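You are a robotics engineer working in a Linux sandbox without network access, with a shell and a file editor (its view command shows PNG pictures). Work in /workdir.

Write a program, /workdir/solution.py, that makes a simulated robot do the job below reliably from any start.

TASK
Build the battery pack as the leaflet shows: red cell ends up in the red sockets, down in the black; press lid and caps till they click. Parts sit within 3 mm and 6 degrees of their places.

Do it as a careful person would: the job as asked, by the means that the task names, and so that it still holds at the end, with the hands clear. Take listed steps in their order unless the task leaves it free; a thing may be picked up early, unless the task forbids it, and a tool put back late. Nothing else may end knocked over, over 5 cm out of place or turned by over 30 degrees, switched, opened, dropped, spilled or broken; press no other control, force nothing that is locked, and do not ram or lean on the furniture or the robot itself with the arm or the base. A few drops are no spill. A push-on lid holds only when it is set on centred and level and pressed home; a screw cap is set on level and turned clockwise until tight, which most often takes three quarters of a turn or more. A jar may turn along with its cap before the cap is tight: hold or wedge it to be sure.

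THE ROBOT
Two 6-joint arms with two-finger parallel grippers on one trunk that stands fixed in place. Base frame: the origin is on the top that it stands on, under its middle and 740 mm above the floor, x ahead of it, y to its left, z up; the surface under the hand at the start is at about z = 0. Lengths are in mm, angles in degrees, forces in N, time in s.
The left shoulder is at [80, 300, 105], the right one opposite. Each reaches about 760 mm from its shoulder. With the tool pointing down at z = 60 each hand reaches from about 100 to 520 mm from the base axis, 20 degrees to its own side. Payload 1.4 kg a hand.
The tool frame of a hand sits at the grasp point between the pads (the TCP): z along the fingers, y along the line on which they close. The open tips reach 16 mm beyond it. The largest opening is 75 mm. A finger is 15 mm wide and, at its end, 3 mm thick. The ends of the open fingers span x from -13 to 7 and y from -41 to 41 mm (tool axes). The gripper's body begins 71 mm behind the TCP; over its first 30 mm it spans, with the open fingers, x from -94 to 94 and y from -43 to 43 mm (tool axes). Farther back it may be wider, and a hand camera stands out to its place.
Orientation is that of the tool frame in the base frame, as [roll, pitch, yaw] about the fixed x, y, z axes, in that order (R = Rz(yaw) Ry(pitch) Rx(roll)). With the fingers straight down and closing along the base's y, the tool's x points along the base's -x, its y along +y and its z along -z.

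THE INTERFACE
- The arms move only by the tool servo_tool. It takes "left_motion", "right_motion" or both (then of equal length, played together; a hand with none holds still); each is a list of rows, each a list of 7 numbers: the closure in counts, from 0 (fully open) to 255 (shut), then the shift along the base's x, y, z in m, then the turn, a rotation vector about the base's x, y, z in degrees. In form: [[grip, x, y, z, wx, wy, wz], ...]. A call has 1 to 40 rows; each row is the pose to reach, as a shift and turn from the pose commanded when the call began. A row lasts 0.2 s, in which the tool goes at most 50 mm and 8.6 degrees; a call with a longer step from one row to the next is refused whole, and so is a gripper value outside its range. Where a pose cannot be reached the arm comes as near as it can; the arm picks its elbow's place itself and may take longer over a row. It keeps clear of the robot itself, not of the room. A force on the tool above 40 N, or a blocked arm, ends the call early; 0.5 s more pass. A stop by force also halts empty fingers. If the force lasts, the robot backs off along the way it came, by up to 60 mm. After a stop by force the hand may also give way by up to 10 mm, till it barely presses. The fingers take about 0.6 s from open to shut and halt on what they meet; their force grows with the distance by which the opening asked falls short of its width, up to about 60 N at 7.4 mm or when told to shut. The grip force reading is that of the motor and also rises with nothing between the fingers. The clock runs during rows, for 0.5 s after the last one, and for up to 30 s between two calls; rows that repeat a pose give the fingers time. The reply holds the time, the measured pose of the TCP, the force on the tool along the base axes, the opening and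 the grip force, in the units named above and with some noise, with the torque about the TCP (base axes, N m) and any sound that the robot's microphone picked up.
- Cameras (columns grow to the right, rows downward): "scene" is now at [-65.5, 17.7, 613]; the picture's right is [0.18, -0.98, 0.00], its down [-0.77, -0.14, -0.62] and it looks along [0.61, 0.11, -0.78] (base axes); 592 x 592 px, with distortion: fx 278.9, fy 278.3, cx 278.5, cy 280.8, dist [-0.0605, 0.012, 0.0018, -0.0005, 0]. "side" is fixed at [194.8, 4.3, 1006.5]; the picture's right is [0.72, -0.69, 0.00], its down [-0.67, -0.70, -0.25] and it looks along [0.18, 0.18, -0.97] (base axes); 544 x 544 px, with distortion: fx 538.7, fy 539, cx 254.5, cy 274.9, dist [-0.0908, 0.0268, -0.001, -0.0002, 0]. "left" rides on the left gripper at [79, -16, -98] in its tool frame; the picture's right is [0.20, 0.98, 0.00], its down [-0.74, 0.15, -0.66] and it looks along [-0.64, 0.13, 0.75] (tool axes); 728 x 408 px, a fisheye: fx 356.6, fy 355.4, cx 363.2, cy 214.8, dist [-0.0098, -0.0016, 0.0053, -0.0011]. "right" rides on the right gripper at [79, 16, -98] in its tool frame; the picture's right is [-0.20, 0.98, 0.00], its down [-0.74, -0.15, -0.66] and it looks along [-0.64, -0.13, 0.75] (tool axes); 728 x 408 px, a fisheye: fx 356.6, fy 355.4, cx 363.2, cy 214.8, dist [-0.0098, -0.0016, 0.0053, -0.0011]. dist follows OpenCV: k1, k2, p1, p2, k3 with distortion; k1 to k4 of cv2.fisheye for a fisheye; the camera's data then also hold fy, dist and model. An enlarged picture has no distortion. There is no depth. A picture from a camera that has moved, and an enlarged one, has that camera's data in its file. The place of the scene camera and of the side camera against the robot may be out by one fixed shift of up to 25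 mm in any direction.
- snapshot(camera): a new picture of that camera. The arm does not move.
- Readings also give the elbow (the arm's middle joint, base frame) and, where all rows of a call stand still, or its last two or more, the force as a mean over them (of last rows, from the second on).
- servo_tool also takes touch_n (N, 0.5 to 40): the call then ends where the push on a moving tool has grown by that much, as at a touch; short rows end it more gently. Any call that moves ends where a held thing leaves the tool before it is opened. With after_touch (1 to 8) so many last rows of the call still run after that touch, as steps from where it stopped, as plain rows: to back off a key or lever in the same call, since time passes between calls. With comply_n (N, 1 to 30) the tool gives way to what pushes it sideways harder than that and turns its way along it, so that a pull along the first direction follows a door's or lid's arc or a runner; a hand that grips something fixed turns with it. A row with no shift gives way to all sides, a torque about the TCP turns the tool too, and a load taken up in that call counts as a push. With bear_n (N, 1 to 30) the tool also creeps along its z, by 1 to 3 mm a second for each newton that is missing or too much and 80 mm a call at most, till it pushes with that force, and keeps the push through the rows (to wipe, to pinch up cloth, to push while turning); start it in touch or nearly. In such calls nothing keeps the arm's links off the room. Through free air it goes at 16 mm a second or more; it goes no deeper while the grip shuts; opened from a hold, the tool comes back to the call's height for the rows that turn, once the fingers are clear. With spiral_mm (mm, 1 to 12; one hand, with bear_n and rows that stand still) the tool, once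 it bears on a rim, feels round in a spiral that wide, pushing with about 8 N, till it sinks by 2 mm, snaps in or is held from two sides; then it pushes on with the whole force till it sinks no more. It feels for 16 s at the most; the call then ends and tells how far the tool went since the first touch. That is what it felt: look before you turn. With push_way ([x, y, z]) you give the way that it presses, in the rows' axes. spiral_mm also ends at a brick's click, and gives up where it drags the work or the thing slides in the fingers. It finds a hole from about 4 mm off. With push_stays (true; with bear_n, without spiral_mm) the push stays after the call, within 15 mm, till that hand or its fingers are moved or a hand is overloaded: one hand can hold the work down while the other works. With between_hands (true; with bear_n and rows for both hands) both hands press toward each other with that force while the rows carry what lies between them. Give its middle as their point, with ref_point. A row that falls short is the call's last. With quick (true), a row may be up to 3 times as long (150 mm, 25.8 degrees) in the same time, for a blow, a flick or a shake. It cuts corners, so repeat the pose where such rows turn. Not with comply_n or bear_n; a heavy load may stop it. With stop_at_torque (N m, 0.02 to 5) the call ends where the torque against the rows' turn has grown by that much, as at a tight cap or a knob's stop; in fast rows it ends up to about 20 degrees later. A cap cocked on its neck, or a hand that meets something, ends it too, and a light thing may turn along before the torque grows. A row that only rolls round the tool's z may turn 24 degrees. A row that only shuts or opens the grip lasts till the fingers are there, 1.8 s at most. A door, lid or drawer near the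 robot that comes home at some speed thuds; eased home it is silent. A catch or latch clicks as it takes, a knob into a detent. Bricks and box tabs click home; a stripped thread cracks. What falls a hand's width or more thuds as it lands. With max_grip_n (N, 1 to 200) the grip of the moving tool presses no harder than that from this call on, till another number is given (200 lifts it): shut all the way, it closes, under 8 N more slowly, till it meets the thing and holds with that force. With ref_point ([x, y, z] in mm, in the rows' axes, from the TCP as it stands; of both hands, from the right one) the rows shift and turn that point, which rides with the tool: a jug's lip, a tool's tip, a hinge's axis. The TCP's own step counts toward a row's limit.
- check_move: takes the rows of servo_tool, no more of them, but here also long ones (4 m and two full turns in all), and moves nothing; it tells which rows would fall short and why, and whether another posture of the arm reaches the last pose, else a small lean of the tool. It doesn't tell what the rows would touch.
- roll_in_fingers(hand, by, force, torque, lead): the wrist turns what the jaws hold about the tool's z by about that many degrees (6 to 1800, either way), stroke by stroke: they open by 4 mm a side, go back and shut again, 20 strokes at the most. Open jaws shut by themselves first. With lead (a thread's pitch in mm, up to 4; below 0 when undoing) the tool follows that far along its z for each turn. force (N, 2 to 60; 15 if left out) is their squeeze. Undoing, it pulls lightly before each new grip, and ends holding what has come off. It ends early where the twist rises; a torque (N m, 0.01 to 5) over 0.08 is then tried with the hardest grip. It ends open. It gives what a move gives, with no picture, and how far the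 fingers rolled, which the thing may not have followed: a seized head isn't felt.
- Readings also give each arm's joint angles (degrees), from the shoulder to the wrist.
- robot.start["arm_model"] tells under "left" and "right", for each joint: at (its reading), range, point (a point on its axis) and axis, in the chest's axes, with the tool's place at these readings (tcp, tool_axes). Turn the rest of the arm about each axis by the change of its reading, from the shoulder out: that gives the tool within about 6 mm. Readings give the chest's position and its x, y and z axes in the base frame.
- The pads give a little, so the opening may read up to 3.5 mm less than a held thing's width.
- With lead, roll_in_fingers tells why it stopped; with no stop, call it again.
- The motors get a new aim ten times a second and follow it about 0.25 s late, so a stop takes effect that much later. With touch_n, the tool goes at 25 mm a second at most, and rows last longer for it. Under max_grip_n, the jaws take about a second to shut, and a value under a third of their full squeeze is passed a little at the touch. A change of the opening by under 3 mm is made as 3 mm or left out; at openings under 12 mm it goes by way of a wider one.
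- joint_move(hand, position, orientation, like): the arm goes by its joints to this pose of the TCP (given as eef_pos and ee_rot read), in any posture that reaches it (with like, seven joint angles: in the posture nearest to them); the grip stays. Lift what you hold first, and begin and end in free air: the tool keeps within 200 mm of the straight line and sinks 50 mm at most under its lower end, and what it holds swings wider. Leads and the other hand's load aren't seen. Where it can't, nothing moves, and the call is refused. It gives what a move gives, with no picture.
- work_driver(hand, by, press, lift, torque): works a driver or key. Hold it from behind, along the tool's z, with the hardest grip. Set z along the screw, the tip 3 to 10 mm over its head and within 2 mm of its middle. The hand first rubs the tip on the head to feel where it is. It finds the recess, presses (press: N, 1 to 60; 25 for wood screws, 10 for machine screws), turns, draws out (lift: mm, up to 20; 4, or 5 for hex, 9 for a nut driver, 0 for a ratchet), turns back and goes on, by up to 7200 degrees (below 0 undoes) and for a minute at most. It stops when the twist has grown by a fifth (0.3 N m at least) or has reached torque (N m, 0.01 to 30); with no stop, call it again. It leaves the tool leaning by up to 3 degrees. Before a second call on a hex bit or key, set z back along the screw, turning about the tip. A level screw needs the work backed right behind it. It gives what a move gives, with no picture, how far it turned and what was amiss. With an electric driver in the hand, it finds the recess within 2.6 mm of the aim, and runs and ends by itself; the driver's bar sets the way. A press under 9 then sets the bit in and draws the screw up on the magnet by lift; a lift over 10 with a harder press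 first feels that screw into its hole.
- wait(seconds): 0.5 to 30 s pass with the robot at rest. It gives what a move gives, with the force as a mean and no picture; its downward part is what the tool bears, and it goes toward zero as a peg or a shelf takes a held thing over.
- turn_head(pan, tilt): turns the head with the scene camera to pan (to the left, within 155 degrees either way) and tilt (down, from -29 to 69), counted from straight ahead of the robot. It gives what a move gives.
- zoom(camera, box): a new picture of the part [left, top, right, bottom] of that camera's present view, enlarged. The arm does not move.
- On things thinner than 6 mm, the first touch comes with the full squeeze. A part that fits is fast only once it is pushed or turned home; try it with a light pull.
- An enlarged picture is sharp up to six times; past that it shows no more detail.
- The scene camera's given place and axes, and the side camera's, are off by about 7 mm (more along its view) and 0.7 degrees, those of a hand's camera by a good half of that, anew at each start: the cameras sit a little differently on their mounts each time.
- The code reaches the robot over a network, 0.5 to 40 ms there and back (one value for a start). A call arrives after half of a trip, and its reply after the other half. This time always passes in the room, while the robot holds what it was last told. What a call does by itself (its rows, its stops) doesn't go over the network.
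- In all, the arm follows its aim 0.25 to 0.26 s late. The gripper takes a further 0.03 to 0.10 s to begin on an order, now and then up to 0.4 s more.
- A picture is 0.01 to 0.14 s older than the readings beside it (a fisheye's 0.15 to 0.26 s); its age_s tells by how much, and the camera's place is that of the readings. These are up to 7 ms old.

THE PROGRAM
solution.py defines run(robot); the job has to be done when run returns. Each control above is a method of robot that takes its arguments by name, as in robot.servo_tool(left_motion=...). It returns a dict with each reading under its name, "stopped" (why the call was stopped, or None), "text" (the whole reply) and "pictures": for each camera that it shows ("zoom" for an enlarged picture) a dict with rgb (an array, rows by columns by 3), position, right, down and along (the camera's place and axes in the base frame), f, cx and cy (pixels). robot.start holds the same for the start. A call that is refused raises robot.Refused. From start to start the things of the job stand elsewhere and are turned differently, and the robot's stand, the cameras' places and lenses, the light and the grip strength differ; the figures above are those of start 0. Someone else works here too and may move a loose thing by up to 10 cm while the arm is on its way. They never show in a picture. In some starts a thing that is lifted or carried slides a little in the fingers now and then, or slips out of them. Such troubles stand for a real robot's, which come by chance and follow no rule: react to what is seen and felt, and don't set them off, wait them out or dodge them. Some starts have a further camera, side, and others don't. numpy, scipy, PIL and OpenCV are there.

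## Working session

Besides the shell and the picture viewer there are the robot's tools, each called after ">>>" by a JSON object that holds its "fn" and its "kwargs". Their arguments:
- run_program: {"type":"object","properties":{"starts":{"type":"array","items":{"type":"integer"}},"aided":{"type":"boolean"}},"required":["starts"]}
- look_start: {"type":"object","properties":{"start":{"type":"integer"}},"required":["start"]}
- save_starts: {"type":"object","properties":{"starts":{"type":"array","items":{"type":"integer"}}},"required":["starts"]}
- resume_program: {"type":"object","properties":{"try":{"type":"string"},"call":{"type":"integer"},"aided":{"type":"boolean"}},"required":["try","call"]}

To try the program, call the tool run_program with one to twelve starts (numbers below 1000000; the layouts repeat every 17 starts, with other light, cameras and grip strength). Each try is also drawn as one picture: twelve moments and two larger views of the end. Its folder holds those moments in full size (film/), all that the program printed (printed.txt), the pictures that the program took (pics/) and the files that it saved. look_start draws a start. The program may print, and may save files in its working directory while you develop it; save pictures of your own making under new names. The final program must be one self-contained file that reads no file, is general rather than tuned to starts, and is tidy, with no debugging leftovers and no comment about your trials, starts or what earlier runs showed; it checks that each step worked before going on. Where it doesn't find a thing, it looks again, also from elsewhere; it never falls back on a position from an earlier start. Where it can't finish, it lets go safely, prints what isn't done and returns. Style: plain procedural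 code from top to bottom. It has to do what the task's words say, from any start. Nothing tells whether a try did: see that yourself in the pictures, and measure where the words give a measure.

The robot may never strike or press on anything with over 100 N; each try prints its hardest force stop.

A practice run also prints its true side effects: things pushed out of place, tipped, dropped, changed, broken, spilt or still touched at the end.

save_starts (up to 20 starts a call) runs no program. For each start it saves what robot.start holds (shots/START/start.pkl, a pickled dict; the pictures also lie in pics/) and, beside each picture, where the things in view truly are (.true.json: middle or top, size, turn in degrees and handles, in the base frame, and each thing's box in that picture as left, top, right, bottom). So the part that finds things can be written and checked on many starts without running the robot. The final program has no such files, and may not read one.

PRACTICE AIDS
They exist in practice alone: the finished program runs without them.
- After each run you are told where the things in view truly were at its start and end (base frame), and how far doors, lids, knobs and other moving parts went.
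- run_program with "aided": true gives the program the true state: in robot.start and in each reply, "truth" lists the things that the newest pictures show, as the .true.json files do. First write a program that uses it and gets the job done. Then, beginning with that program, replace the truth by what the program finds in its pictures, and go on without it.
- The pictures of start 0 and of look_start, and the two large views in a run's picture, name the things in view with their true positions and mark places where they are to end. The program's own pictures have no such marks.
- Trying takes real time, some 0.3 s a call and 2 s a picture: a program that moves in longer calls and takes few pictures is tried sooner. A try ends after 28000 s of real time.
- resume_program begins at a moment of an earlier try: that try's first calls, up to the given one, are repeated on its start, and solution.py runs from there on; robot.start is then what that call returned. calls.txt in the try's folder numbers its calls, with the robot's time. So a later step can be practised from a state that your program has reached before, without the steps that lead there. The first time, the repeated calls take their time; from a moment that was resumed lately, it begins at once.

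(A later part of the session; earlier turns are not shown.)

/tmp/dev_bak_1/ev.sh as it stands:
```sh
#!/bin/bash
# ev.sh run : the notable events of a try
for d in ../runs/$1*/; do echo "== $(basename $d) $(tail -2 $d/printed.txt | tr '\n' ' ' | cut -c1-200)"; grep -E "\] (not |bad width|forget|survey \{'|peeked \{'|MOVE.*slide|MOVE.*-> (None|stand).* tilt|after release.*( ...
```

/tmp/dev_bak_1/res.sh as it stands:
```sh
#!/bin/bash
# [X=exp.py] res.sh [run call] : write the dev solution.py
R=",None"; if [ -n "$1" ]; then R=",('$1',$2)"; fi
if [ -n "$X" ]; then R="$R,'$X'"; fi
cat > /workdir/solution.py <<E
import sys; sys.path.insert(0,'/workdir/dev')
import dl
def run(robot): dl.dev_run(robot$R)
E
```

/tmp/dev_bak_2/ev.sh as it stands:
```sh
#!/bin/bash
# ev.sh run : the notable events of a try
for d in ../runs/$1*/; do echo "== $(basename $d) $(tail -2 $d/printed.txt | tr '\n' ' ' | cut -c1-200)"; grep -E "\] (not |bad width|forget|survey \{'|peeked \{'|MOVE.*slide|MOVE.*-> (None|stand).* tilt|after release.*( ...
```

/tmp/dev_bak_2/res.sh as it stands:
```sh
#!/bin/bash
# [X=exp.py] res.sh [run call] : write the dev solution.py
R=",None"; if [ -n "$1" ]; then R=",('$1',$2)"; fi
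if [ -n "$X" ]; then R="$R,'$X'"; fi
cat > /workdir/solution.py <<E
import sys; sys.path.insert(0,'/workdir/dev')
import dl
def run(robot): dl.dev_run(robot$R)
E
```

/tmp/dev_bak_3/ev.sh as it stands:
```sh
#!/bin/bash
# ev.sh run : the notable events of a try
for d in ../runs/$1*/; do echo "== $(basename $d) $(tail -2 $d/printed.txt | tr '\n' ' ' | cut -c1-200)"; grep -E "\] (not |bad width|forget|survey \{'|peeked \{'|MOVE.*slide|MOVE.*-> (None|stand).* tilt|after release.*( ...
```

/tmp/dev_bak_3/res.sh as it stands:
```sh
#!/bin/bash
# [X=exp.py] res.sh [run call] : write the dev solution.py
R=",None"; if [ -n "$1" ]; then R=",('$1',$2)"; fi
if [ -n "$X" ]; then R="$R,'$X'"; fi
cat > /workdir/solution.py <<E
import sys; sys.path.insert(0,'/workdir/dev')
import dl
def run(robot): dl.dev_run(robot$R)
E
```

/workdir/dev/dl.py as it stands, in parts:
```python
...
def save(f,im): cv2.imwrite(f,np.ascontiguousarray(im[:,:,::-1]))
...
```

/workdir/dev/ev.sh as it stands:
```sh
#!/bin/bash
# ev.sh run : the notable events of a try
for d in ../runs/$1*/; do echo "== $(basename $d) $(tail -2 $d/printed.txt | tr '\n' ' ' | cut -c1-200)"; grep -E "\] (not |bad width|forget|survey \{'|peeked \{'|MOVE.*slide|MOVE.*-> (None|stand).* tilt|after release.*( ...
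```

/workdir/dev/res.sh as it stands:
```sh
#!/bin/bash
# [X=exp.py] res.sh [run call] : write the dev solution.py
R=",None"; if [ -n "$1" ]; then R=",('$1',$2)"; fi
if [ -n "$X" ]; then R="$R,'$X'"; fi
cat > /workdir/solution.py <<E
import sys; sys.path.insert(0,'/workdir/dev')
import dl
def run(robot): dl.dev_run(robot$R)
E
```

```bash
cd /workdir/dev; cat p1_kin.py p7_room.py
```

```text
# ---------------------------------------------------------------- the arms' kinematics
# Joints as used here: swing, shoulder, elbow, wrist pitch, wrist yaw, roll; alike for both arms.

HANDS = ("left", "right")
FOOT = {"left": np.array([60.0, 300.0, 105.0]), "right": np.array([60.0, -300.0, 105.0])}
SIGN = {"left": -1.0, "right": 1.0}
SHOULDER_OUT, UPPER_ARM, FOREARM, FOREARM_UP, WRIST = 20.0, 264.0, 245.0, 60.0, 73.95
TCP_AT = np.array([44.0, 0.0, 166.3])
STRETCH_MARGIN = 5.0
LIMITS = {"left": np.array([[-173, -88, 2, -88, -88, -118], [148, 118, 175, 88, 88, 118]], float),
          "right": np.array([[-148, -88, 2, -88, -88, -118], [173, 118, 175, 88, 88, 118]], float)}


def pose_of(hand, reading):
    return pose(Rotation.from_euler("xyz", reading[hand + "_ee_rot"], degrees=True).as_matrix(),
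                reading[hand + "_eef_pos"])


def spin(axis, degrees):
    a = np.radians(degrees)
    R = np.zeros(np.shape(a) + (3, 3))
    i, j = (axis + 1) % 3, (axis + 2) % 3
    R[..., axis, axis] = 1
    R[..., i, i] = R[..., j, j] = np.cos(a)
    R[..., j, i] = np.sin(a)
    R[..., i, j] = -R[..., j, i]
    return R


def links(hand, q):
    """Frames of upper arm, forearm, wrist and tool, for one or many postures."""
    q = np.asarray(q, float)
    F = np.zeros(q.shape[:-1] + (4, 4, 4))
    F[..., 3, 3] = 1
    R = spin(2, q[..., 0])
    p = FOOT[hand] + R[..., 0] * SHOULDER_OUT
    for i, step in enumerate(([0, 0, UPPER_ARM], [-FOREARM_UP, 0, FOREARM], [0, 0, WRIST])):
        R = R @ spin(1, q[..., i + 1])
        F[..., i, :3, :3], F[..., i, :3, 3] = R, p
        p = p + R @ np.array(step, float)
    R = R @ spin(0, q[..., 4]) @ spin(2, q[..., 5])
    F[..., 3, :3, :3], F[..., 3, :3, 3] = R, p + R @ TCP_AT
    return F


def forward(hand, q):
    return links(hand, q)[..., 3, :, :]


def backward(hand, T, offsets=np.zeros(6)):
    """Postures for one or many tool poses, and the degrees left to the nearest limit (below 0: out of reach)."""
    R = T[..., :3, :3]
    w = T[..., :3, 3] - R @ TCP_AT - FOOT[hand]
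    swing = np.degrees(np.arctan2(w[..., 1], w[..., 0]))
    M = spin(2, -swing) @ R
    yaw = np.degrees(np.arcsin(np.clip(-M[..., 1, 2], -1, 1)))
    roll = np.degrees(np.arctan2(M[..., 1, 0], M[..., 1, 1]))
    pitch = np.arctan2(M[..., 0, 2], M[..., 2, 2])
    x = np.hypot(w[..., 0], w[..., 1]) - SHOULDER_OUT - WRIST * np.sin(pitch)
    z = w[..., 2] - WRIST * np.cos(pitch)
    fore = np.hypot(FOREARM, FOREARM_UP)
    c = (x * x + z * z - UPPER_ARM ** 2 - fore ** 2) / (2 * UPPER_ARM * fore)
    bend = np.arccos(np.clip(c, -1, 1))
    shoulder = np.degrees(np.arctan2(x, z) - np.arctan2(fore * np.sin(bend), UPPER_ARM + fore * np.cos(bend)))
    elbow = np.degrees(bend + np.arctan2(FOREARM_UP, FOREARM))
    q = np.stack([swing, shoulder, elbow, wrap(np.degrees(pitch) - shoulder - elbow), yaw, roll], -1) - offsets
    room = np.minimum(q - LIMITS[hand][0], LIMITS[hand][1] - q).min(-1)
    slack = (UPPER_ARM + fore) * (1 - np.cos(np.maximum(bend - np.radians(max(offsets[2], 0)), 0) / 2))
    room = np.minimum(room, np.where(c > 1, -10 - 100 * (c - 1), (slack - STRETCH_MARGIN) / 2))
    return q, np.minimum(room, (np.hypot(w[..., 0], w[..., 1]) - 30) / 4)



# ---------------------------------------------------------------- keeping clear: balls on the arm against solids

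FAR = 60.0
WALL = shape([box("any", (-WALL_BEHIND - 200, -WALL_BEHIND), (-1200, 1200), (0, 1000)),
              box("any", (-WALL_BEHIND, 30), (-1200, 1200), (690, 1000))])


def balls_along(a, b, radius, count):
    return np.c_[np.linspace(a, b, count), np.full(count, float(radius))]


def finger_balls():
    """For the finger on the +y side, with its pad at y = 0. The farther from the tip, the more margin they have."""
    heights, heels, outers = np.array(FINGER)[::-1].T
    balls, z = [], 14.6
    while z > -66:
        heel, inner, outer = np.interp(z, heights, heels), 0.09 + 0.048 * (16 - z), np.interp(z, heights, outers)
        r = (outer - inner) / 2
        y, pitch = inner + r, max(1.7 * r, 3.6)
        count = int((6.5 - heel - 2 * r) / pitch) + 2
        balls.append(balls_along((heel + r, y, z), (6.5 - r, y, z), 1.1 * r + 0.02 * (16 - z), count))
        z -= pitch
    return np.vstack(balls)


FINGER_BALLS = finger_balls()
ARM_BALLS = (balls_along((0, 0, 120), (0, 0, 264), 55, 4),
             np.vstack([balls_along((-10, 0, 10), (-55, 0, 45), 70, 2), balls_along((-60, 0, 100), (-60, 0, 245), 56, 4)]),
             np.vstack([balls_along((-62, 0, z), (5, 0, z), 48, 3) for z in (45, 80)]))


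def gripper_balls(hand, opening):
    y = 17 * SIGN[hand]
    return np.vstack([balls_along((x, -max(opening / 2 + 14, 33), -82), (x, max(opening / 2 + 14, 33), -82), 19, 5)
                      for x in (-83, -57, -31, -5)]
                     + [balls_along((x, -opening / 2 - 14, -61), (x, opening / 2 + 14, -61), 12, 5) for x in (-86, -68)]
                     + [balls_along((-44, 0, -112), (-44, 0, -140), 40, 2), balls_along((-84, -10, -112), (-84, 10, -112), 21, 2),
                        balls_along((5, 0, -124), (70, y, -116), 13, 5), [[87, y, -108, 20]]])


def hand_balls(hand, opening):
    finger = FINGER_BALLS + [0, opening / 2, 0, 0]
    return np.vstack([finger, finger * [1, -1, 1, 1], gripper_balls(hand, opening)])


def main_faces(s):
    """Fourteen faces that enclose a solid, each as unlike the earlier ones as can be."""
    if "main" not in s:
        flatness = np.sum(np.abs(s["points"] @ s["faces"][:, :3].T + s["faces"][:, 3]) < 1e-3, 0)
        size = np.array([np.ptp(s["points"][np.abs(s["points"] @ f[:3] + f[3]) < 1e-3], axis=0).sum() for f in s["faces"]])
        chosen = [int(np.argmax(size * flatness))]
        while len(chosen) < 14:
            unlike = np.clip(1 - (s["faces"][:, :3] @ s["faces"][chosen, :3].T).max(1), 0, 0.25)
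            chosen.append(int(np.argmax(unlike * size)))
        s["main"] = s["faces"][chosen]
    return s["main"]


def packed(scene):
    solids = [(s, T, inv(T)) for form, T in scene for s in form["solids"] if not s["mark"]]
    return dict(faces=np.array([main_faces(s) @ back for s, _, back in solids], np.float32),
                middles=np.array([apply(T, s["middle"]) for s, T, _ in solids], np.float32),
                radii=np.array([s["radius"] for s, _, _ in solids], np.float32))


def distances(points, radii, solids, far=FAR):
    """For each group of balls (first axis): the least distance to the solids, up to far."""
    flat_points = points.reshape(-1, 3).astype(np.float32)
    out = np.full(len(flat_points), far, np.float32)
    radii = np.broadcast_to(radii, points.shape[:-1]).ravel()
    if len(flat_points):
        low, high = flat_points.min(0), flat_points.max(0)
        reach = solids["radii"] + radii.max() + far
        near = np.linalg.norm(np.clip(solids["middles"], low, high) - solids["middles"], axis=1) < reach
        squares = np.einsum("ij,ij->i", flat_points, flat_points)
        for faces, middle, radius in zip(solids["faces"][near], solids["middles"][near], solids["radii"][near]):
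            k = np.flatnonzero(squares - flat_points @ (2 * middle) + middle @ middle < (radii + (radius + far)) ** 2)
            out[k] = np.minimum(out[k], (faces[:, :3] @ flat_points[k].T + faces[:, 3:]).max(0) - radii[k])
    return out.reshape(len(points), -1).min(1, initial=far)


def standing(without=()):
    """All that stands on the bench or behind it, bar the arms."""
    parts = [part for part, t in zip(whole_scene(), THINGS) if t["on"] not in HANDS and t["name"] not in without]
    return parts + [(STANDS, UP)] + ([(WALL, place_of(named("leaflet")))] if named("leaflet") else [])


def obstacles(hand, without=()):
    """All that a hand has to keep clear of while the other is parked, bar the bench top and its own arm."""
    other = HANDS[1 - HANDS.index(hand)]
    parked = frames_at(other, ARMS[other]["park"])
    return packed(standing(without) + list(zip(LINKS[other], parked)) + [(fingers_of(other), parked[3])])


OWN_LINKS = [packed([(form, np.eye(4))]) for form in LINKS["left"][:2]]


def carried(T, points):
    T = T.astype(np.float32)
    return points[:, :3].astype(np.float32) @ T[:, :3, :3].transpose(0, 2, 1) + T[:, None, :3, 3]


def rough_errors(hand):
    e = ERROR[hand]
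    return (shift(*FOOT[hand]) @ twist(e[:6]) @ shift(*-FOOT[hand]),
            e[6:12] + e[12:18] * joint_axes(hand, backward(hand, ARMS[hand]["read"])[0])[1])


def postures(hand, T):
    """Joint readings, near enough for planning, at which the tool is truly at T, and the room left in the joints."""
    foot, offsets = rough_errors(hand)
    return backward(hand, inv(foot) @ T, offsets)


def frames_at(hand, Q):
    foot, offsets = rough_errors(hand)
    return foot @ links(hand, Q + offsets)


def clearance(hand, Q, balls, solids, far=FAR):
    """For many postures: the least distance to anything, and the height of the hand's lowest point."""
    F = frames_at(hand, Q)
    points = np.concatenate([carried(F[:, i], b) for i, b in enumerate(ARM_BALLS + (balls,))], 1)
    radii = np.concatenate([b[:, 3] for b in ARM_BALLS + (balls,)]).astype(np.float32)
    height = (points[..., 2] - radii).min(1)
    clear = np.minimum(distances(points, radii, solids, far), height)
    bulky = balls[balls[:, 3] > 8]
    for i, link in enumerate(OWN_LINKS):
        own = distances(carried(inv(F[:, i]) @ F[:, 3], bulky), bulky[:, 3], link, 12.0) - 4
        clear = np.minimum(clear, np.where(own < 8, own, far))
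    return clear, height


def held_by(hand):
    return next((thing for thing in THINGS if thing["on"] == hand), None)


def loaded_balls(hand, opening):
    balls, thing = hand_balls(hand, opening), held_by(hand)
    if thing:
        points = np.vstack([SKINS[thing["kind"]]["points"][:70], SHAPES[thing["kind"]]["points"][::5]])
        balls = np.vstack([balls, np.c_[apply(thing["T"], points), np.ones(len(points))]])
    return balls


def resampled(way, count):
    lengths = np.r_[0, np.cumsum(np.abs(np.diff(way, axis=0) * [1, 1, 0.8, 0.5, 0.5, 0.3]).max(1) + 1e-6)]
    at = np.linspace(0, 1, count)
    at = 0.5 * at + 0.25 * (1 - np.cos(np.pi * at))
    return np.array([np.interp(at * lengths[-1], lengths, joint) for joint in way.T]).T, lengths[-1]


def route(hand, goal, opening):
    """Postures by way of which the arm gets to a posture: high over the work and well clear of all. None if there are none."""
    rng, here = np.random.default_rng(0), backward(hand, ARMS[hand]["read"])[0]
    balls, solids = loaded_balls(hand, opening), obstacles(hand)
    end_clear, end_height = clearance(hand, np.array([here, goal]), balls, solids)
    ends = frames_at(hand, np.array([here, goal]))[:, 3]
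    low, high = LIMITS[hand][0] + 4, LIMITS[hand][1] - 4
    low[2] = 30

    def price(way):
        Q, length = resampled(way, int(np.clip(resampled(way, 2)[1] / 2.5, 8, 45)))
        clear, height = clearance(hand, Q, balls, solids, 40.0)
        T = frames_at(hand, Q)[:, 3]
        away = np.array([np.linalg.norm(T[:, :2, 3] - E[:2, 3], axis=1) + angle(T[:, :3, 1], E[:3, 1]) for E in ends]).T
        must = np.minimum(12, (end_clear + 0.25 * away).min(1) - 1.5)
        near = np.maximum(np.minimum(40, (end_clear + 0.8 * away).min(1)) - clear, 0)
        low_down = np.maximum(np.minimum(110, (end_height + 1.2 * away).min(1)) - height, 0)
        faults = near.max() + near.mean() + 0.5 * low_down.max() + 20 * np.maximum(must - clear, 0).sum()
        faults += 300 * np.any(clear < must) + 1e3 * np.any(clear < np.minimum(must, 7))
        return faults + 0.15 * length + 0.03 * np.maximum(height - 160, 0).max(), faults

    best = np.array([here, goal])
    cost, faults = price(best)
    for attempt in range(400):
        if faults < (6 if attempt < 25 else 20 if attempt < 70 else 300):
            break
        if attempt % 2 and len(best) > 2:
            vias = best[1:-1] + rng.normal(size=(len(best) - 2, 6)) * rng.uniform(2, 10)
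        else:
            lift = rng.normal([0, -18, 0, 0, 0, 0], np.array([3, 9, 12, 10, 6, 3]) * (1 + attempt / 60))
            share = np.array([[rng.uniform(0, 0.25)], [rng.uniform(0.75, 1)]])
            vias = here + share * (goal - here) + lift * rng.uniform(0.5, 1.2, (2, 1))
        way = np.vstack([here, np.clip(vias, low, high), goal])
        new_cost, new_faults = price(way)
        if new_cost < cost:
            best, cost, faults = way, new_cost, new_faults
    trace("route", hand, "attempts", attempt, "faults", round(float(faults)), "ends", end_clear)
    return best if faults < 1e3 else None
```

```bash
cd /workdir/dev; cat sim.py; export OMP_NUM_THREADS=1; timeout 560 python t22.py 11 28 45 62 2 19 36
```

```text
# offline layouts
from dl import *
import dl
def state_dir(s):
    ds=[d for d in sorted(glob.glob('/workdir/runs/*_start*')) if int(d.split('/')[-1][:3])>=14 and int(d.split('start')[1])%17==s and os.path.exists(d+'/log.pkl')]
    for d in ds[::-1]:
        L=pickle.load(open(d+'/log.pkl','rb'))
        if len(L)>3 and L[3] and L[1][0][0]!='none': return d,min(L[3])
def layout(s):
    restore(*state_dir(s))
RGB=dict(table=(235,225,200),grey=(120,120,125),black=(20,20,20),red=(220,40,40),teal=(20,150,160),yellow=(230,200,30),orange=(240,130,20),green=(30,140,60),silver=(190,190,200),gold=(200,170,60),wood=(200,150,90),grip=(70,70,70),white=(255,255,255),ink=(100,100,200),any=(150,120,150))
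def top(box=(0,-700,820,700),s=0.6,extra=()):
    xs,ys=np.meshgrid(np.arange(box[2],box[0],-1/s),np.arange(box[3],box[1],-1/s),indexing='ij')
    eye=np.array([(box[0]+box[2])/2,(box[1]+box[3])/2,2e4]); d=unit(np.stack([xs,ys,0*xs],-1).reshape(-1,3)-eye)
    dep,paint,body,nrm=cast(whole_scene()[:len(THINGS)]+[(STANDS,np.eye(4))]+list(extra),eye,d)
    im=np.array([RGB[p] for p in PAINTS],float)[paint]*(0.5+0.5*nrm[:,2:])
    im[(body<0)&~BARE[bench_cells(eye+d*dep[:,None])]]*=0.8
    return im.reshape(xs.shape+(3,)).astype(np.uint8)
if __name__=='__main__':
    ims=[]
    for a in sys.argv[1:]:
        layout(int(a)); im=top(); cv2.putText(im,a,(4,20),0,0.7,(0,0,255),2); ims.append(im)
    save('/tmp/a.png',grid(ims,2))
11 11 23 (R31) (R16stand) boaR4 (R13) redR5
11 28 23 (R31) (R17stand) boaR4 (R13) redR5
11 45 22 (R31) (R16stand) boaR4 (R12) redR5
11 62 19 (R31) (R17stand) boaR4 (R13) redR5
2 2 15 celL12 (L13) celL2 (L23) (R15stand) boaL4
2 19 13 celL12 (L13) celL2 (L23) (R15stand) boaL4
2 36 14 celL12 (L13) celL2 (L22) (R15stand) boaL4
```

```bash
cd /workdir/dev; ./res.sh; cat ../solution.py
```

```text
import sys; sys.path.insert(0,'/workdir/dev')
import dl
def run(robot): dl.dev_run(robot,None)
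```

>>> {"fn": "run_program", "kwargs": {"starts": [402,410,419,420,421,422,423,424,425,426,427,428], "aided": true}}

```text
start 402: the program ran to its end; ended at 1324 s after 774 calls; force stops 0; side effects: none; picture: runs/034_start402/film.png
truly, at the start (base frame, mm): cell holder middle [387.0, -267.0, 48.0], turned -46.0 degrees; pack cell middle [192.0, -382.0, 33.0], turned -9.0 degrees; pack cell middle [466.0, -226.0, 33.0], turned 140.0 degrees; pack cell middle [178.0, -204.0, 33.0], turned -1.0 degrees; pack cell middle [264.0, 13.0, 33.0], turned -69.0 degrees; pack cell middle [185.0, 8.0, 38.0], turned -55.0 degrees; pack cell middle [173.0, -45.0, 38.0], turned -55.0 degrees; pack cell middle [194.0, -74.0, 38.0], turned -55.0 degrees; pack cell middle [248.0, -80.0, 38.0], turned -55.0 degrees; contact bridge middle [560.0, -631.0, 12.0], turned -166.0 degrees; contact bridge middle [517.0, -391.0, 12.0], turned 103.0 degrees; contact bridge middle [452.0, -481.0, 12.0], turned -159.0 degrees; contact bridge middle [704.0, -480.0, 12.0], turned -88.0 degrees; balancer board middle [638.0, -376.0, 7.0], turned -65.0 degrees; pack lid middle [261.0, -320.0, 5.0], turned -45.0 degrees; red terminal cap middle [480.0, -164.0, 9.0], turned 36.0 degrees
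truly, at the end (base frame, mm): cell holder middle [387.0, -267.0, 48.0], turned -46.0 degrees; pack cell middle [362.0, -267.0, 40.0], turned 19.0 degrees; pack cell middle [385.0, -291.0, 40.0], turned 95.0 degrees; pack cell middle [338.0, -243.0, 40.0], turned -49.0 degrees; pack cell middle [409.0, -316.0, 40.0], turned -162.0 degrees; pack cell middle [435.0, -291.0, 40.0], turned 87.0 degrees; pack cell middle [387.0, -242.0, 40.0], turned 166.0 degrees; pack cell middle [364.0, -218.0, 40.0], turned -166.0 degrees; pack cell middle [411.0, -266.0, 40.0], turned -151.0 degrees; contact bridge middle [374.0, -255.0, 75.0], turned -46.0 degrees; contact bridge middle [399.0, -279.0, 75.0], turned 134.0 degrees; contact bridge middle [422.0, -304.0, 75.0], turned -45.0 degrees; contact bridge middle [351.0, -231.0, 75.0], turned -46.0 degrees; balancer board middle [463.0, -345.0, 35.0], turned -46.0 degrees; pack lid middle [387.0, -267.0, 92.0], turned -46.0 degrees; red terminal cap middle [299.0, -203.0, 36.0], turned 74.0 degrees
The pack is built.
calls 774 real 1970 clock 1324.2

start 410: the program ran to its end; ended at 1499 s after 867 calls; force stops 0; side effects: none; picture: runs/034_start410/film.png
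truly, at the start (base frame, mm): cell holder middle [357.0, 261.0, 48.0], turned 41.0 degrees; pack cell middle [687.0, 512.0, 33.0], turned -96.0 degrees; pack cell middle [511.0, 342.0, 33.0], turned -5.0 degrees; pack cell middle [421.0, 450.0, 33.0], turned 39.0 degrees; pack cell middle [341.0, 445.0, 33.0], turned 5.0 degrees; pack cell middle [763.0, 368.0, 38.0], turned -137.0 degrees; pack cell middle [709.0, 372.0, 38.0], turned -137.0 degrees; pack cell middle [683.0, 348.0, 38.0], turned -137.0 degrees; pack cell middle [684.0, 294.0, 38.0], turned -137.0 degrees; contact bridge middle [614.0, 212.0, 12.0], turned -65.0 degrees; contact bridge middle [383.0, 162.0, 12.0], turned -38.0 degrees; contact bridge middle [316.0, -134.0, 12.0], turned 95.0 degrees; contact bridge middle [208.0, 102.0, 12.0], turned 22.0 degrees; balancer board middle [494.0, 165.0, 7.0], turned -52.0 degrees; pack lid middle [231.0, 336.0, 5.0], turned 32.0 degrees; red terminal cap middle [249.0, -61.0, 9.0], turned 76.0 degrees
truly, at the end (base frame, mm): cell holder middle [357.0, 261.0, 48.0], turned 41.0 degrees; pack cell middle [356.0, 236.0, 40.0], turned -144.0 degrees; pack cell middle [382.0, 258.0, 40.0], turned 30.0 degrees; pack cell middle [307.0, 241.0, 40.0], turned -87.0 degrees; pack cell middle [408.0, 280.0, 40.0], turned 122.0 degrees; pack cell middle [330.0, 214.0, 40.0], turned -156.0 degrees; pack cell middle [332.0, 263.0, 40.0], turned 158.0 degrees; pack cell middle [358.0, 285.0, 40.0], turned -97.0 degrees; pack cell middle [384.0, 308.0, 40.0], turned -122.0 degrees; contact bridge middle [318.0, 227.0, 75.0], turned -140.0 degrees; contact bridge middle [370.0, 272.0, 75.0], turned -140.0 degrees; contact bridge middle [344.0, 250.0, 75.0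], turned 40.0 degrees; contact bridge middle [396.0, 294.0, 75.0], turned 40.0 degrees; balancer board middle [439.0, 331.0, 35.0], turned 41.0 degrees; pack lid middle [357.0, 261.0, 92.0], turned 41.0 degrees; red terminal cap middle [288.0, 178.0, 36.0], turned 132.0 degrees
The pack is built.
calls 867 real 2079 clock 1499.2

start 419: the program ran to its end; ended at 1316 s after 797 calls; force stops 0; side effects: none; picture: runs/034_start419/film.png
truly, at the start (base frame, mm): cell holder middle [387.0, -267.0, 48.0], turned -46.0 degrees; pack cell middle [192.0, -382.0, 33.0], turned -9.0 degrees; pack cell middle [466.0, -226.0, 33.0], turned 140.0 degrees; pack cell middle [178.0, -204.0, 33.0], turned -1.0 degrees; pack cell middle [264.0, 13.0, 33.0], turned -69.0 degrees; pack cell middle [185.0, 8.0, 38.0], turned -55.0 degrees; pack cell middle [173.0, -45.0, 38.0], turned -55.0 degrees; pack cell middle [194.0, -74.0, 38.0], turned -55.0 degrees; pack cell middle [248.0, -80.0, 38.0], turned -55.0 degrees; contact bridge middle [560.0, -631.0, 12.0], turned -166.0 degrees; contact bridge middle [517.0, -391.0, 12.0], turned 103.0 degrees; contact bridge middle [452.0, -481.0, 12.0], turned -159.0 degrees; contact bridge middle [704.0, -480.0, 12.0], turned -88.0 degrees; balancer board middle [638.0, -376.0, 7.0], turned -65.0 degrees; pack lid middle [261.0, -320.0, 5.0], turned -45.0 degrees; red terminal cap middle [480.0, -164.0, 9.0], turned 36.0 degrees
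truly, at the end (base frame, mm): cell holder middle [387.0, -267.0, 48.0], turned -46.0 degrees; pack cell middle [338.0, -243.0, 40.0], turned 18.0 degrees; pack cell middle [386.0, -292.0, 40.0], turned 93.0 degrees; pack cell middle [362.0, -267.0, 40.0], turned -43.0 degrees; pack cell middle [409.0, -316.0, 40.0], turned -163.0 degrees; pack cell middle [412.0, -267.0, 40.0], turned -179.0 degrees; pack cell middle [388.0, -242.0, 40.0], turned 165.0 degrees; pack cell middle [364.0, -218.0, 40.0], turned -155.0 degrees; pack cell middle [435.0, -291.0, 40.0], turned 107.0 degrees; contact bridge middle [375.0, -255.0, 75.0], turned -46.0 degrees; contact bridge middle [422.0, -303.0, 75.0], turned 134.0 degrees; contact bridge middle [399.0, -279.0, 75.0], turned -45.0 degrees; contact bridge middle [351.0, -231.0, 75.0], turned -46.0 degrees; balancer board middle [462.0, -345.0, 35.0], turned -46.0 degrees; pack lid middle [387.0, -267.0, 92.0], turned -46.0 degrees; red terminal cap middle [299.0, -203.0, 36.0], turned 74.0 degrees
The pack is built.
calls 797 real 1897 clock 1316.3

start 420: the program ran to its end; ended at 1725 s after 982 calls; force stops 1, the hardest at 43 N; side effects: none; picture: runs/034_start420/film.png
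truly, at the start (base frame, mm): cell holder middle [380.0, 38.0, 48.0], turned 0.0 degrees; pack cell middle [300.0, -147.0, 33.0], turned -124.0 degrees; pack cell middle [171.0, -49.0, 33.0], turned -156.0 degrees; pack cell middle [382.0, 192.0, 33.0], turned 84.0 degrees; pack cell middle [312.0, -92.0, 33.0], turned -180.0 degrees; pack cell middle [85.0, 98.0, 38.0], turned 23.0 degrees; pack cell middle [134.0, 75.0, 38.0], turned 23.0 degrees; pack cell middle [167.0, 89.0, 38.0], turned 23.0 degrees; pack cell middle [184.0, 140.0, 38.0], turned 23.0 degrees; contact bridge middle [762.0, 102.0, 12.0], turned -45.0 degrees; contact bridge middle [628.0, -45.0, 12.0], turned -161.0 degrees; contact bridge middle [442.0, 153.0, 12.0], turned -48.0 degrees; contact bridge middle [500.0, -177.0, 12.0], turned -64.0 degrees; balancer board middle [689.0, 183.0, 7.0], turned -14.0 degrees; pack lid middle [443.0, -70.0, 5.0], turned -7.0 degrees; red terminal cap middle [625.0, 67.0, 9.0], turned 162.0 degrees
truly, at the end (base frame, mm): cell holder middle [380.0, 38.0, 48.0], turned 0.0 degrees; pack cell middle [329.0, 20.0, 40.0], turned -155.0 degrees; pack cell middle [397.0, 20.0, 40.0], turned -78.0 degrees; pack cell middle [431.0, 20.0, 40.0], turned 99.0 degrees; pack cell middle [364.0, 20.0, 40.0], turned 153.0 degrees; pack cell middle [432.0, 56.0, 40.0], turned 103.0 degrees; pack cell middle [329.0, 56.0, 40.0], turned 90.0 degrees; pack cell middle [363.0, 56.0, 40.0], turned 24.0 degrees; pack cell middle [397.0, 56.0, 40.0], turned 74.0 degrees; contact bridge middle [329.0, 38.0, 75.0], turned 0.0 degrees; contact bridge middle [363.0, 38.0, 75.0], turned -179.0 degrees; contact bridge middle [432.0, 38.0, 75.0], turned 0.0 degrees; contact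 bridge middle [397.0, 38.0, 75.0], turned 0.0 degrees; balancer board middle [488.0, 38.0, 35.0], turned 0.0 degrees; pack lid middle [380.0, 38.0, 92.0], turned 0.0 degrees; red terminal cap middle [273.0, 19.0, 36.0], turned 103.0 degrees
The pack is built.
calls 982 real 2454 clock 1725.4

start 421: the program ran to its end; ended at 1391 s after 824 calls; force stops 0; side effects: none; picture: runs/034_start421/film.png
truly, at the start (base frame, mm): cell holder middle [361.0, -234.0, 48.0], turned -44.0 degrees; pack cell middle [254.0, -111.0, 33.0], turned 8.0 degrees; pack cell middle [267.0, -254.0, 33.0], turned 74.0 degrees; pack cell middle [165.0, -95.0, 33.0], turned 10.0 degrees; pack cell middle [217.0, -56.0, 33.0], turned -3.0 degrees; pack cell middle [250.0, 54.0, 38.0], turned -41.0 degrees; pack cell middle [251.0, 0.0, 38.0], turned -41.0 degrees; pack cell middle [278.0, -23.0, 38.0], turned -41.0 degrees; pack cell middle [331.0, -17.0, 38.0], turned -41.0 degrees; contact bridge middle [530.0, -225.0, 12.0], turned 90.0 degrees; contact bridge middle [437.0, -478.0, 12.0], turned -77.0 degrees; contact bridge middle [710.0, -332.0, 12.0], turned 173.0 degrees; contact bridge middle [635.0, -624.0, 12.0], turned -40.0 degrees; balancer board middle [435.0, -116.0, 7.0], turned 57.0 degrees; pack lid middle [243.0, -365.0, 5.0], turned -76.0 degrees; red terminal cap middle [657.0, -539.0, 9.0], turned 21.0 degrees
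truly, at the end (base frame, mm): cell holder middle [361.0, -234.0, 48.0], turned -44.0 degrees; pack cell middle [361.0, -259.0, 40.0], turned -75.0 degrees; pack cell middle [312.0, -212.0, 40.0], turned 14.0 degrees; pack cell middle [337.0, -235.0, 40.0], turned -81.0 degrees; pack cell middle [386.0, -282.0, 40.0], turned -94.0 degrees; pack cell middle [337.0, -185.0, 40.0], turned -135.0 degrees; pack cell middle [411.0, -256.0, 40.0], turned -103.0 degrees; pack cell middle [386.0, -233.0, 40.0], turned -124.0 degrees; pack cell middle [361.0, -209.0, 40.0], turned -137.0 degrees; contact bridge middle [374.0, -246.0, 75.0], turned 136.0 degrees; contact bridge middle [398.0, -269.0, 75.0], turned -43.0 degrees; contact bridge middle [324.0, -198.0, 75.0], turned 136.0 degrees; contact bridge middle [349.0, -222.0, 75.0], turned -44.0 degrees; balancer board middle [439.0, -309.0, 35.0], turned -44.0 degrees; pack lid middle [361.0, -234.0, 92.0], turned -44.0 degrees; red terminal cap middle [272.0, -173.0, 36.0], turned 60.0 degrees
The pack is built.
calls 824 real 1973 clock 1391.3

start 422: the program ran to its end; ended at 1287 s after 763 calls; force stops 0; side effects: none; picture: runs/034_start422/film.png
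truly, at the start (base frame, mm): cell holder middle [388.0, 194.0, 48.0], turned -137.0 degrees; pack cell middle [515.0, 171.0, 33.0], turned -2.0 degrees; pack cell middle [544.0, 442.0, 33.0], turned -26.0 degrees; pack cell middle [452.0, 91.0, 33.0], turned -167.0 degrees; pack cell middle [464.0, 459.0, 33.0], turned -179.0 degrees; pack cell middle [694.0, 356.0, 38.0], turned -122.0 degrees; pack cell middle [641.0, 346.0, 38.0], turned -122.0 degrees; pack cell middle [622.0, 315.0, 38.0], turned -122.0 degrees; pack cell middle [637.0, 264.0, 38.0], turned -122.0 degrees; contact bridge middle [230.0, -9.0, 12.0], turned -3.0 degrees; contact bridge middle [326.0, -112.0, 12.0], turned -81.0 degrees; contact bridge middle [143.0, 169.0, 12.0], turned -135.0 degrees; contact bridge middle [109.0, -83.0, 12.0], turned 10.0 degrees; balancer board middle [390.0, 27.0, 7.0], turned -73.0 degrees; pack lid middle [251.0, 406.0, 5.0], turned 30.0 degrees; red terminal cap middle [415.0, 114.0, 9.0], turned -84.0 degrees
truly, at the end (base frame, mm): cell holder middle [388.0, 194.0, 48.0], turned -137.0 degrees; pack cell middle [363.0, 196.0, 40.0], turned 40.0 degrees; pack cell middle [338.0, 173.0, 40.0], turned -144.0 degrees; pack cell middle [388.0, 219.0, 40.0], turned -92.0 degrees; pack cell middle [413.0, 242.0, 40.0], turned 179.0 degrees; pack cell middle [363.0, 146.0, 40.0], turned 179.0 degrees; pack cell middle [388.0, 169.0, 40.0], turned -77.0 degrees; pack cell middle [438.0, 216.0, 40.0], turned -76.0 degrees; pack cell middle [413.0, 192.0, 40.0], turned -76.0 degrees; contact bridge middle [400.0, 206.0, 75.0], turned 43.0 degrees; contact bridge middle [350.0, 159.0, 75.0], turned -137.0 degrees; contact bridge middle [376.0, 182.0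, 75.0], turned 43.0 degrees; contact bridge middle [425.0, 229.0, 75.0], turned 43.0 degrees; balancer board middle [308.0, 120.0, 35.0], turned 43.0 degrees; pack lid middle [388.0, 194.0, 92.0], turned 43.0 degrees; red terminal cap middle [454.0, 280.0, 36.0], turned 13.0 degrees
The pack is built.
calls 763 real 1824 clock 1287.2

start 423: the program ran to its end; ended at 1265 s after 733 calls; force stops 0; side effects: none; picture: runs/034_start423/film.png
truly, at the start (base frame, mm): cell holder middle [279.0, 345.0, 48.0], turned 146.0 degrees; pack cell middle [417.0, 384.0, 33.0], turned 179.0 degrees; pack cell middle [495.0, 500.0, 33.0], turned -35.0 degrees; pack cell middle [452.0, 283.0, 33.0], turned 150.0 degrees; pack cell middle [247.0, 194.0, 33.0], turned -176.0 degrees; pack cell middle [626.0, 431.0, 38.0], turned -141.0 degrees; pack cell middle [573.0, 440.0, 38.0], turned -141.0 degrees; pack cell middle [545.0, 417.0, 38.0], turned -141.0 degrees; pack cell middle [542.0, 363.0, 38.0], turned -141.0 degrees; contact bridge middle [155.0, 235.0, 12.0], turned 10.0 degrees; contact bridge middle [168.0, -52.0, 12.0], turned 108.0 degrees; contact bridge middle [351.0, 95.0, 12.0], turned 20.0 degrees; contact bridge middle [131.0, 31.0, 12.0], turned -95.0 degrees; balancer board middle [418.0, 161.0, 7.0], turned 38.0 degrees; pack lid middle [354.0, 559.0, 5.0], turned -147.0 degrees; red terminal cap middle [360.0, 203.0, 9.0], turned -118.0 degrees
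truly, at the end (base frame, mm): cell holder middle [279.0, 345.0, 48.0], turned 146.0 degrees; pack cell middle [303.0, 350.0, 40.0], turned 131.0 degrees; pack cell middle [247.0, 389.0, 40.0], turned -71.0 degrees; pack cell middle [275.0, 370.0, 40.0], turned 112.0 degrees; pack cell middle [331.0, 331.0, 40.0], turned -149.0 degrees; pack cell middle [227.0, 359.0, 40.0], turned -91.0 degrees; pack cell middle [255.0, 339.0, 40.0], turned 174.0 degrees; pack cell middle [283.0, 320.0, 40.0], turned 164.0 degrees; pack cell middle [311.0, 301.0, 40.0], turned -163.0 degrees; contact bridge middle [237.0, 374.0, 75.0], turned -34.0 degrees; contact bridge middle [265.0, 355.0, 75.0], turned -35.0 degrees; contact bridge middle [321.0, 316.0, 75.0], turned 146.0 degrees; contact bridge middle [293.0, 335.0, 75.0], turned -34.0 degrees; balancer board middle [190.0, 406.0, 35.0], turned -34.0 degrees; pack lid middle [279.0, 345.0, 92.0], turned 146.0 degrees; red terminal cap middle [377.0, 299.0, 36.0], turned -5.0 degrees
The pack is built.
calls 733 real 1772 clock 1264.9

start 424: the program ran to its end; ended at 1315 s after 776 calls; force stops 0; side effects: none; picture: runs/034_start424/film.png
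truly, at the start (base frame, mm): cell holder middle [354.0, 244.0, 48.0], turned -129.0 degrees; pack cell middle [668.0, 263.0, 33.0], turned 137.0 degrees; pack cell middle [492.0, 401.0, 33.0], turned 54.0 degrees; pack cell middle [514.0, 567.0, 33.0], turned -37.0 degrees; pack cell middle [487.0, 330.0, 33.0], turned 86.0 degrees; pack cell middle [630.0, 423.0, 38.0], turned -139.0 degrees; pack cell middle [577.0, 429.0, 38.0], turned -139.0 degrees; pack cell middle [550.0, 406.0, 38.0], turned -139.0 degrees; pack cell middle [549.0, 352.0, 38.0], turned -139.0 degrees; contact bridge middle [105.0, -90.0, 12.0], turned -117.0 degrees; contact bridge middle [432.0, 53.0, 12.0], turned 51.0 degrees; contact bridge middle [484.0, 139.0, 12.0], turned -51.0 degrees; contact bridge middle [246.0, 39.0, 12.0], turned -55.0 degrees; balancer board middle [524.0, 262.0, 7.0], turned 44.0 degrees; pack lid middle [337.0, 423.0, 5.0], turned -151.0 degrees; red terminal cap middle [193.0, 58.0, 9.0], turned -28.0 degrees
truly, at the end (base frame, mm): cell holder middle [354.0, 244.0, 48.0], turned -129.0 degrees; pack cell middle [308.0, 216.0, 40.0], turned 104.0 degrees; pack cell middle [351.0, 268.0, 40.0], turned 81.0 degrees; pack cell middle [329.0, 242.0, 40.0], turned -37.0 degrees; pack cell middle [373.0, 295.0, 40.0], turned 120.0 degrees; pack cell middle [336.0, 193.0, 40.0], turned 161.0 degrees; pack cell middle [357.0, 219.0, 40.0], turned -110.0 degrees; pack cell middle [378.0, 245.0, 40.0], turned -124.0 degrees; pack cell middle [400.0, 272.0, 40.0], turned -68.0 degrees; contact bridge middle [343.0, 231.0, 75.0], turned -129.0 degrees; contact bridge middle [386.0, 284.0, 75.0], turned 50.0 degrees; contact bridge middle [322.0, 204.0,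 75.0], turned -130.0 degrees; contact bridge middle [365.0, 257.0, 75.0], turned 50.0 degrees; balancer board middle [286.0, 161.0, 35.0], turned 51.0 degrees; pack lid middle [354.0, 244.0, 92.0], turned -129.0 degrees; red terminal cap middle [408.0, 338.0, 36.0], turned 38.0 degrees
The pack is built.
calls 776 real 1947 clock 1314.8

start 425: the program ran to its end; ended at 1189 s after 716 calls; force stops 0; side effects: none; picture: runs/034_start425/film.png
truly, at the start (base frame, mm): cell holder middle [369.0, 173.0, 48.0], turned 117.0 degrees; pack cell middle [728.0, 426.0, 33.0], turned -130.0 degrees; pack cell middle [453.0, 355.0, 33.0], turned 53.0 degrees; pack cell middle [428.0, 298.0, 33.0], turned -42.0 degrees; pack cell middle [482.0, 311.0, 33.0], turned 83.0 degrees; pack cell middle [592.0, 271.0, 38.0], turned -131.0 degrees; pack cell middle [538.0, 271.0, 38.0], turned -131.0 degrees; pack cell middle [514.0, 244.0, 38.0], turned -131.0 degrees; pack cell middle [521.0, 190.0, 38.0], turned -131.0 degrees; contact bridge middle [341.0, -115.0, 12.0], turned -4.0 degrees; contact bridge middle [158.0, 232.0, 12.0], turned 112.0 degrees; contact bridge middle [186.0, 118.0, 12.0], turned -44.0 degrees; contact bridge middle [143.0, -64.0, 12.0], turned 130.0 degrees; balancer board middle [226.0, 307.0, 7.0], turned 99.0 degrees; pack lid middle [371.0, 442.0, 5.0], turned 72.0 degrees; red terminal cap middle [201.0, -35.0, 9.0], turned -48.0 degrees
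truly, at the end (base frame, mm): cell holder middle [369.0, 173.0, 48.0], turned 117.0 degrees; pack cell middle [362.0, 226.0, 40.0], turned -105.0 degrees; pack cell middle [408.0, 135.0, 40.0], turned 23.0 degrees; pack cell middle [393.0, 165.0, 40.0], turned -101.0 degrees; pack cell middle [377.0, 196.0, 40.0], turned 16.0 degrees; pack cell middle [330.0, 210.0, 40.0], turned -102.0 degrees; pack cell middle [345.0, 179.0, 40.0], turned 165.0 degrees; pack cell middle [361.0, 149.0, 40.0], turned 135.0 degrees; pack cell middle [376.0, 119.0, 40.0], turned -159.0 degrees; contact bridge middle [346.0, 218.0, 75.0], turned 117.0 degrees; contact bridge middle [361.0, 187.0, 75.0], turned 117.0 degrees; contact bridge middle [376.0, 157.0, 75.0], turned 117.0 degrees; contact bridge middle [392.0, 127.0, 75.0], turned -64.0 degrees; balancer board middle [321.0, 269.0, 35.0], turned -63.0 degrees; pack lid middle [369.0, 173.0, 92.0], turned -63.0 degrees; red terminal cap middle [433.0, 85.0, 36.0], turned 163.0 degrees
The pack is built.
calls 716 real 1743 clock 1189.1

start 426: the program ran to its end; ended at 1401 s after 773 calls; force stops 0; side effects: none; picture: runs/034_start426/film.png
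truly, at the start (base frame, mm): cell holder middle [372.0, 58.0, 48.0], turned -30.0 degrees; pack cell middle [216.0, 44.0, 33.0], turned -14.0 degrees; pack cell middle [524.0, 312.0, 33.0], turned 179.0 degrees; pack cell middle [253.0, 267.0, 33.0], turned 33.0 degrees; pack cell middle [202.0, 235.0, 33.0], turned 160.0 degrees; pack cell middle [398.0, 324.0, 38.0], turned -90.0 degrees; pack cell middle [358.0, 288.0, 38.0], turned -90.0 degrees; pack cell middle [358.0, 252.0, 38.0], turned -90.0 degrees; pack cell middle [398.0, 216.0, 38.0], turned -90.0 degrees; contact bridge middle [320.0, -130.0, 12.0], turned 83.0 degrees; contact bridge middle [569.0, -258.0, 12.0], turned 72.0 degrees; contact bridge middle [180.0, -180.0, 12.0], turned 143.0 degrees; contact bridge middle [586.0, -357.0, 12.0], turned 148.0 degrees; balancer board middle [287.0, -381.0, 7.0], turned 10.0 degrees; pack lid middle [113.0, 54.0, 5.0], turned -97.0 degrees; red terminal cap middle [391.0, -340.0, 9.0], turned 97.0 degrees
truly, at the end (base frame, mm): cell holder middle [372.0, 58.0, 48.0], turned -30.0 degrees; pack cell middle [408.0, 17.0, 40.0], turned 30.0 degrees; pack cell middle [349.0, 51.0, 40.0], turned 143.0 degrees; pack cell middle [378.0, 34.0, 40.0], turned -13.0 degrees; pack cell middle [319.0, 68.0, 40.0], turned 125.0 degrees; pack cell middle [426.0, 48.0, 40.0], turned -135.0 degrees; pack cell middle [338.0, 100.0, 40.0], turned -120.0 degrees; pack cell middle [367.0, 82.0, 40.0], turned -54.0 degrees; pack cell middle [396.0, 65.0, 40.0], turned -105.0 degrees; contact bridge middle [417.0, 33.0, 75.0], turned 150.0 degrees; contact bridge middle [387.0, 50.0, 75.0], turned 150.0 degrees; contact bridge middle [358.0, 67.0, 75.0], turned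 150.0 degrees; contact bridge middle [328.0, 84.0, 75.0], turned 150.0 degrees; balancer board middle [466.0, 4.0, 35.0], turned 150.0 degrees; pack lid middle [372.0, 58.0, 92.0], turned -30.0 degrees; red terminal cap middle [271.0, 96.0, 36.0], turned 105.0 degrees
The pack is built.
calls 773 real 1865 clock 1400.5

start 427: the program ran to its end; ended at 1468 s after 843 calls; force stops 0; side effects: none; picture: runs/034_start427/film.png
truly, at the start (base frame, mm): cell holder middle [357.0, 261.0, 48.0], turned 41.0 degrees; pack cell middle [687.0, 512.0, 33.0], turned -96.0 degrees; pack cell middle [511.0, 342.0, 33.0], turned -5.0 degrees; pack cell middle [421.0, 450.0, 33.0], turned 39.0 degrees; pack cell middle [341.0, 445.0, 33.0], turned 5.0 degrees; pack cell middle [763.0, 368.0, 38.0], turned -137.0 degrees; pack cell middle [709.0, 372.0, 38.0], turned -137.0 degrees; pack cell middle [683.0, 348.0, 38.0], turned -137.0 degrees; pack cell middle [684.0, 294.0, 38.0], turned -137.0 degrees; contact bridge middle [614.0, 212.0, 12.0], turned -65.0 degrees; contact bridge middle [383.0, 162.0, 12.0], turned -38.0 degrees; contact bridge middle [316.0, -134.0, 12.0], turned 95.0 degrees; contact bridge middle [208.0, 102.0, 12.0], turned 22.0 degrees; balancer board middle [494.0, 165.0, 7.0], turned -52.0 degrees; pack lid middle [231.0, 336.0, 5.0], turned 32.0 degrees; red terminal cap middle [249.0, -61.0, 9.0], turned 76.0 degrees
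truly, at the end (base frame, mm): cell holder middle [357.0, 261.0, 48.0], turned 41.0 degrees; pack cell middle [356.0, 236.0, 40.0], turned -155.0 degrees; pack cell middle [381.0, 258.0, 40.0], turned 35.0 degrees; pack cell middle [307.0, 241.0, 40.0], turned -90.0 degrees; pack cell middle [407.0, 280.0, 40.0], turned -23.0 degrees; pack cell middle [330.0, 213.0, 40.0], turned -121.0 degrees; pack cell middle [332.0, 263.0, 40.0], turned 158.0 degrees; pack cell middle [358.0, 285.0, 40.0], turned -97.0 degrees; pack cell middle [384.0, 308.0, 40.0], turned -121.0 degrees; contact bridge middle [319.0, 227.0, 75.0], turned -140.0 degrees; contact bridge middle [370.0, 272.0, 75.0], turned -140.0 degrees; contact bridge middle [344.0, 250.0, 75.0], turned 41.0 degrees; contact bridge middle [396.0, 294.0, 75.0], turned 41.0 degrees; balancer board middle [438.0, 331.0, 35.0], turned 41.0 degrees; pack lid middle [357.0, 261.0, 92.0], turned 41.0 degrees; red terminal cap middle [287.0, 177.0, 36.0], turned 130.0 degrees
The pack is built.
calls 843 real 2104 clock 1468.4

start 428: the program ran to its end; ended at 1249 s after 750 calls; force stops 0; side effects: none; picture: runs/034_start428/film.png
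truly, at the start (base frame, mm): cell holder middle [385.0, 186.0, 48.0], turned -136.0 degrees; pack cell middle [405.0, 324.0, 33.0], turned -53.0 degrees; pack cell middle [620.0, 501.0, 33.0], turned 8.0 degrees; pack cell middle [512.0, 113.0, 33.0], turned 64.0 degrees; pack cell middle [523.0, 449.0, 33.0], turned -93.0 degrees; pack cell middle [672.0, 330.0, 38.0], turned -165.0 degrees; pack cell middle [626.0, 359.0, 38.0], turned -165.0 degrees; pack cell middle [592.0, 349.0, 38.0], turned -165.0 degrees; pack cell middle [567.0, 301.0, 38.0], turned -165.0 degrees; contact bridge middle [253.0, -45.0, 12.0], turned 132.0 degrees; contact bridge middle [118.0, 85.0, 12.0], turned -126.0 degrees; contact bridge middle [290.0, -170.0, 12.0], turned -139.0 degrees; contact bridge middle [129.0, -129.0, 12.0], turned -100.0 degrees; balancer board middle [446.0, 84.0, 7.0], turned -95.0 degrees; pack lid middle [271.0, 213.0, 5.0], turned 40.0 degrees; red terminal cap middle [270.0, 353.0, 9.0], turned -148.0 degrees
truly, at the end (base frame, mm): cell holder middle [385.0, 186.0, 48.0], turned -136.0 degrees; pack cell middle [409.0, 234.0, 40.0], turned -37.0 degrees; pack cell middle [336.0, 163.0, 40.0], turned -66.0 degrees; pack cell middle [360.0, 187.0, 40.0], turned 122.0 degrees; pack cell middle [385.0, 210.0, 40.0], turned -78.0 degrees; pack cell middle [361.0, 137.0, 40.0], turned 136.0 degrees; pack cell middle [385.0, 161.0, 40.0], turned -121.0 degrees; pack cell middle [410.0, 184.0, 40.0], turned -149.0 degrees; pack cell middle [434.0, 208.0, 40.0], turned -119.0 degrees; contact bridge middle [397.0, 197.0, 75.0], turned -136.0 degrees; contact bridge middle [422.0, 221.0, 75.0], turned -136.0 degrees; contact bridge middle [349.0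, 150.0, 75.0], turned -136.0 degrees; contact bridge middle [373.0, 174.0, 75.0], turned -136.0 degrees; balancer board middle [308.0, 111.0, 35.0], turned 44.0 degrees; pack lid middle [385.0, 186.0, 92.0], turned 44.0 degrees; red terminal cap middle [450.0, 273.0, 36.0], turned 15.0 degrees
The pack is built.
calls 750 real 1818 clock 1249.3
```

```bash
cd /workdir/dev; ./ev.sh 034_start402 150 | uniq -f1 -c | tail -22; echo; ./ev.sh 034_start419 150 | uniq -f1 -c | tail -12; echo;  ./ev.sh 034_start410 150 | uniq -f1 -c | head -40
```

```text
      1 == 034_start402 The pack is built. calls 774 real 1970 clock 1324.2 
      2 [37] forget black_cap [-90 31 9]
      1 [335] forget bridge [508 -397 0]
      1 [335] NSW bridge True False inf 0
      1 [470] MOVE right board None [617 -357 6] -> None [336 -3. 7.] tilt 48 48
      1 [501] MOVE right board None [374 -99 6] -> stand [558 -316 5] tilt 30 60
      1 [619] pressing 20 [1 -0 15] [-0 -0 -2] 1
      1 [624] MOVE right red_cap None [469 -169 8] -> None [359 -450 9] tilt 0 0
      1 [714] pressing 36 [1 0 19] [-5 0 -5] 1
      2 [751] after release black_cap None 0
      1 [767] pressing 20 [-0 0 13] [-1 -0 -2] 1

      1 == 034_start419 The pack is built. calls 797 real 1897 clock 1316.3 
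      1 [473] MOVE right board None [620 -348 6] -> None [374. -99 7.] tilt 48 48
      1 [510] MOVE right board None [373 -99 6] -> stand [563 -308 5] tilt 30 60
      1 [644] pressing 45 [0 2 21] [-4 -1 -7] 1
      1 [649] MOVE right red_cap None [473 -162 8] -> None [359 -435 9] tilt 0 0
      1 [732] pressing 20 [-1 0 16] [-2 0 -2] 1
      1 [790] pressing 28 [-0 0 19] [-3 -2 -3] 1

      1 == 034_start410 The pack is built. calls 867 real 2079 clock 1499.2 
      1 [139] MOVE left cell 5 None [428 451 32] -> None [240. 15. 9] tilt 60 30
      1 [322] MOVE left cell 3 None [769 372 37.] -> None [135. -105. 9] tilt 70 20
      1 [554] MOVE left board None [482 190 6] -> None [113 -42. 7.] tilt 15 15
      1 [591] MOVE right board None [113 -42 7] -> stand [402 72 5] tilt 35 55
      1 [725] pressing 20 [-2 1 16.] [-1 0 -2] 1
      1 [800] pressing 45 [-2 -2 25] [-1 -7 -16] 1
      1 [860] pressing 45 [-1 1 23] [-1 -0 -7] 1
```

```bash
cd /workdir; python - <<'E'
from PIL import Image, ImageDraw
import glob
fs=sorted(glob.glob('/workdir/runs/033_start402/pics/*.png'))
fs=[f for f in fs if 680<=int(f.split('/')[-1].split('_')[0])<755]
print(len(fs))
fs=fs[-15:]+['/workdir/runs/033_start402/pics/796_scene.png']
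W=Image.new('RGB',(1920,1200))
for i,f in enumerate(fs):
    im=Image.open(f).convert('RGB'); im.thumbnail((480,300))
    W.paste(im,((i%4)*480,(i//4)*300)); ImageDraw.Draw(W).text(((i%4)*480+5,(i//4)*300+5),f.split('/')[-1],fill=(255,255,0))
W.save('/tmp/a.png')
E
```

```text
16
```

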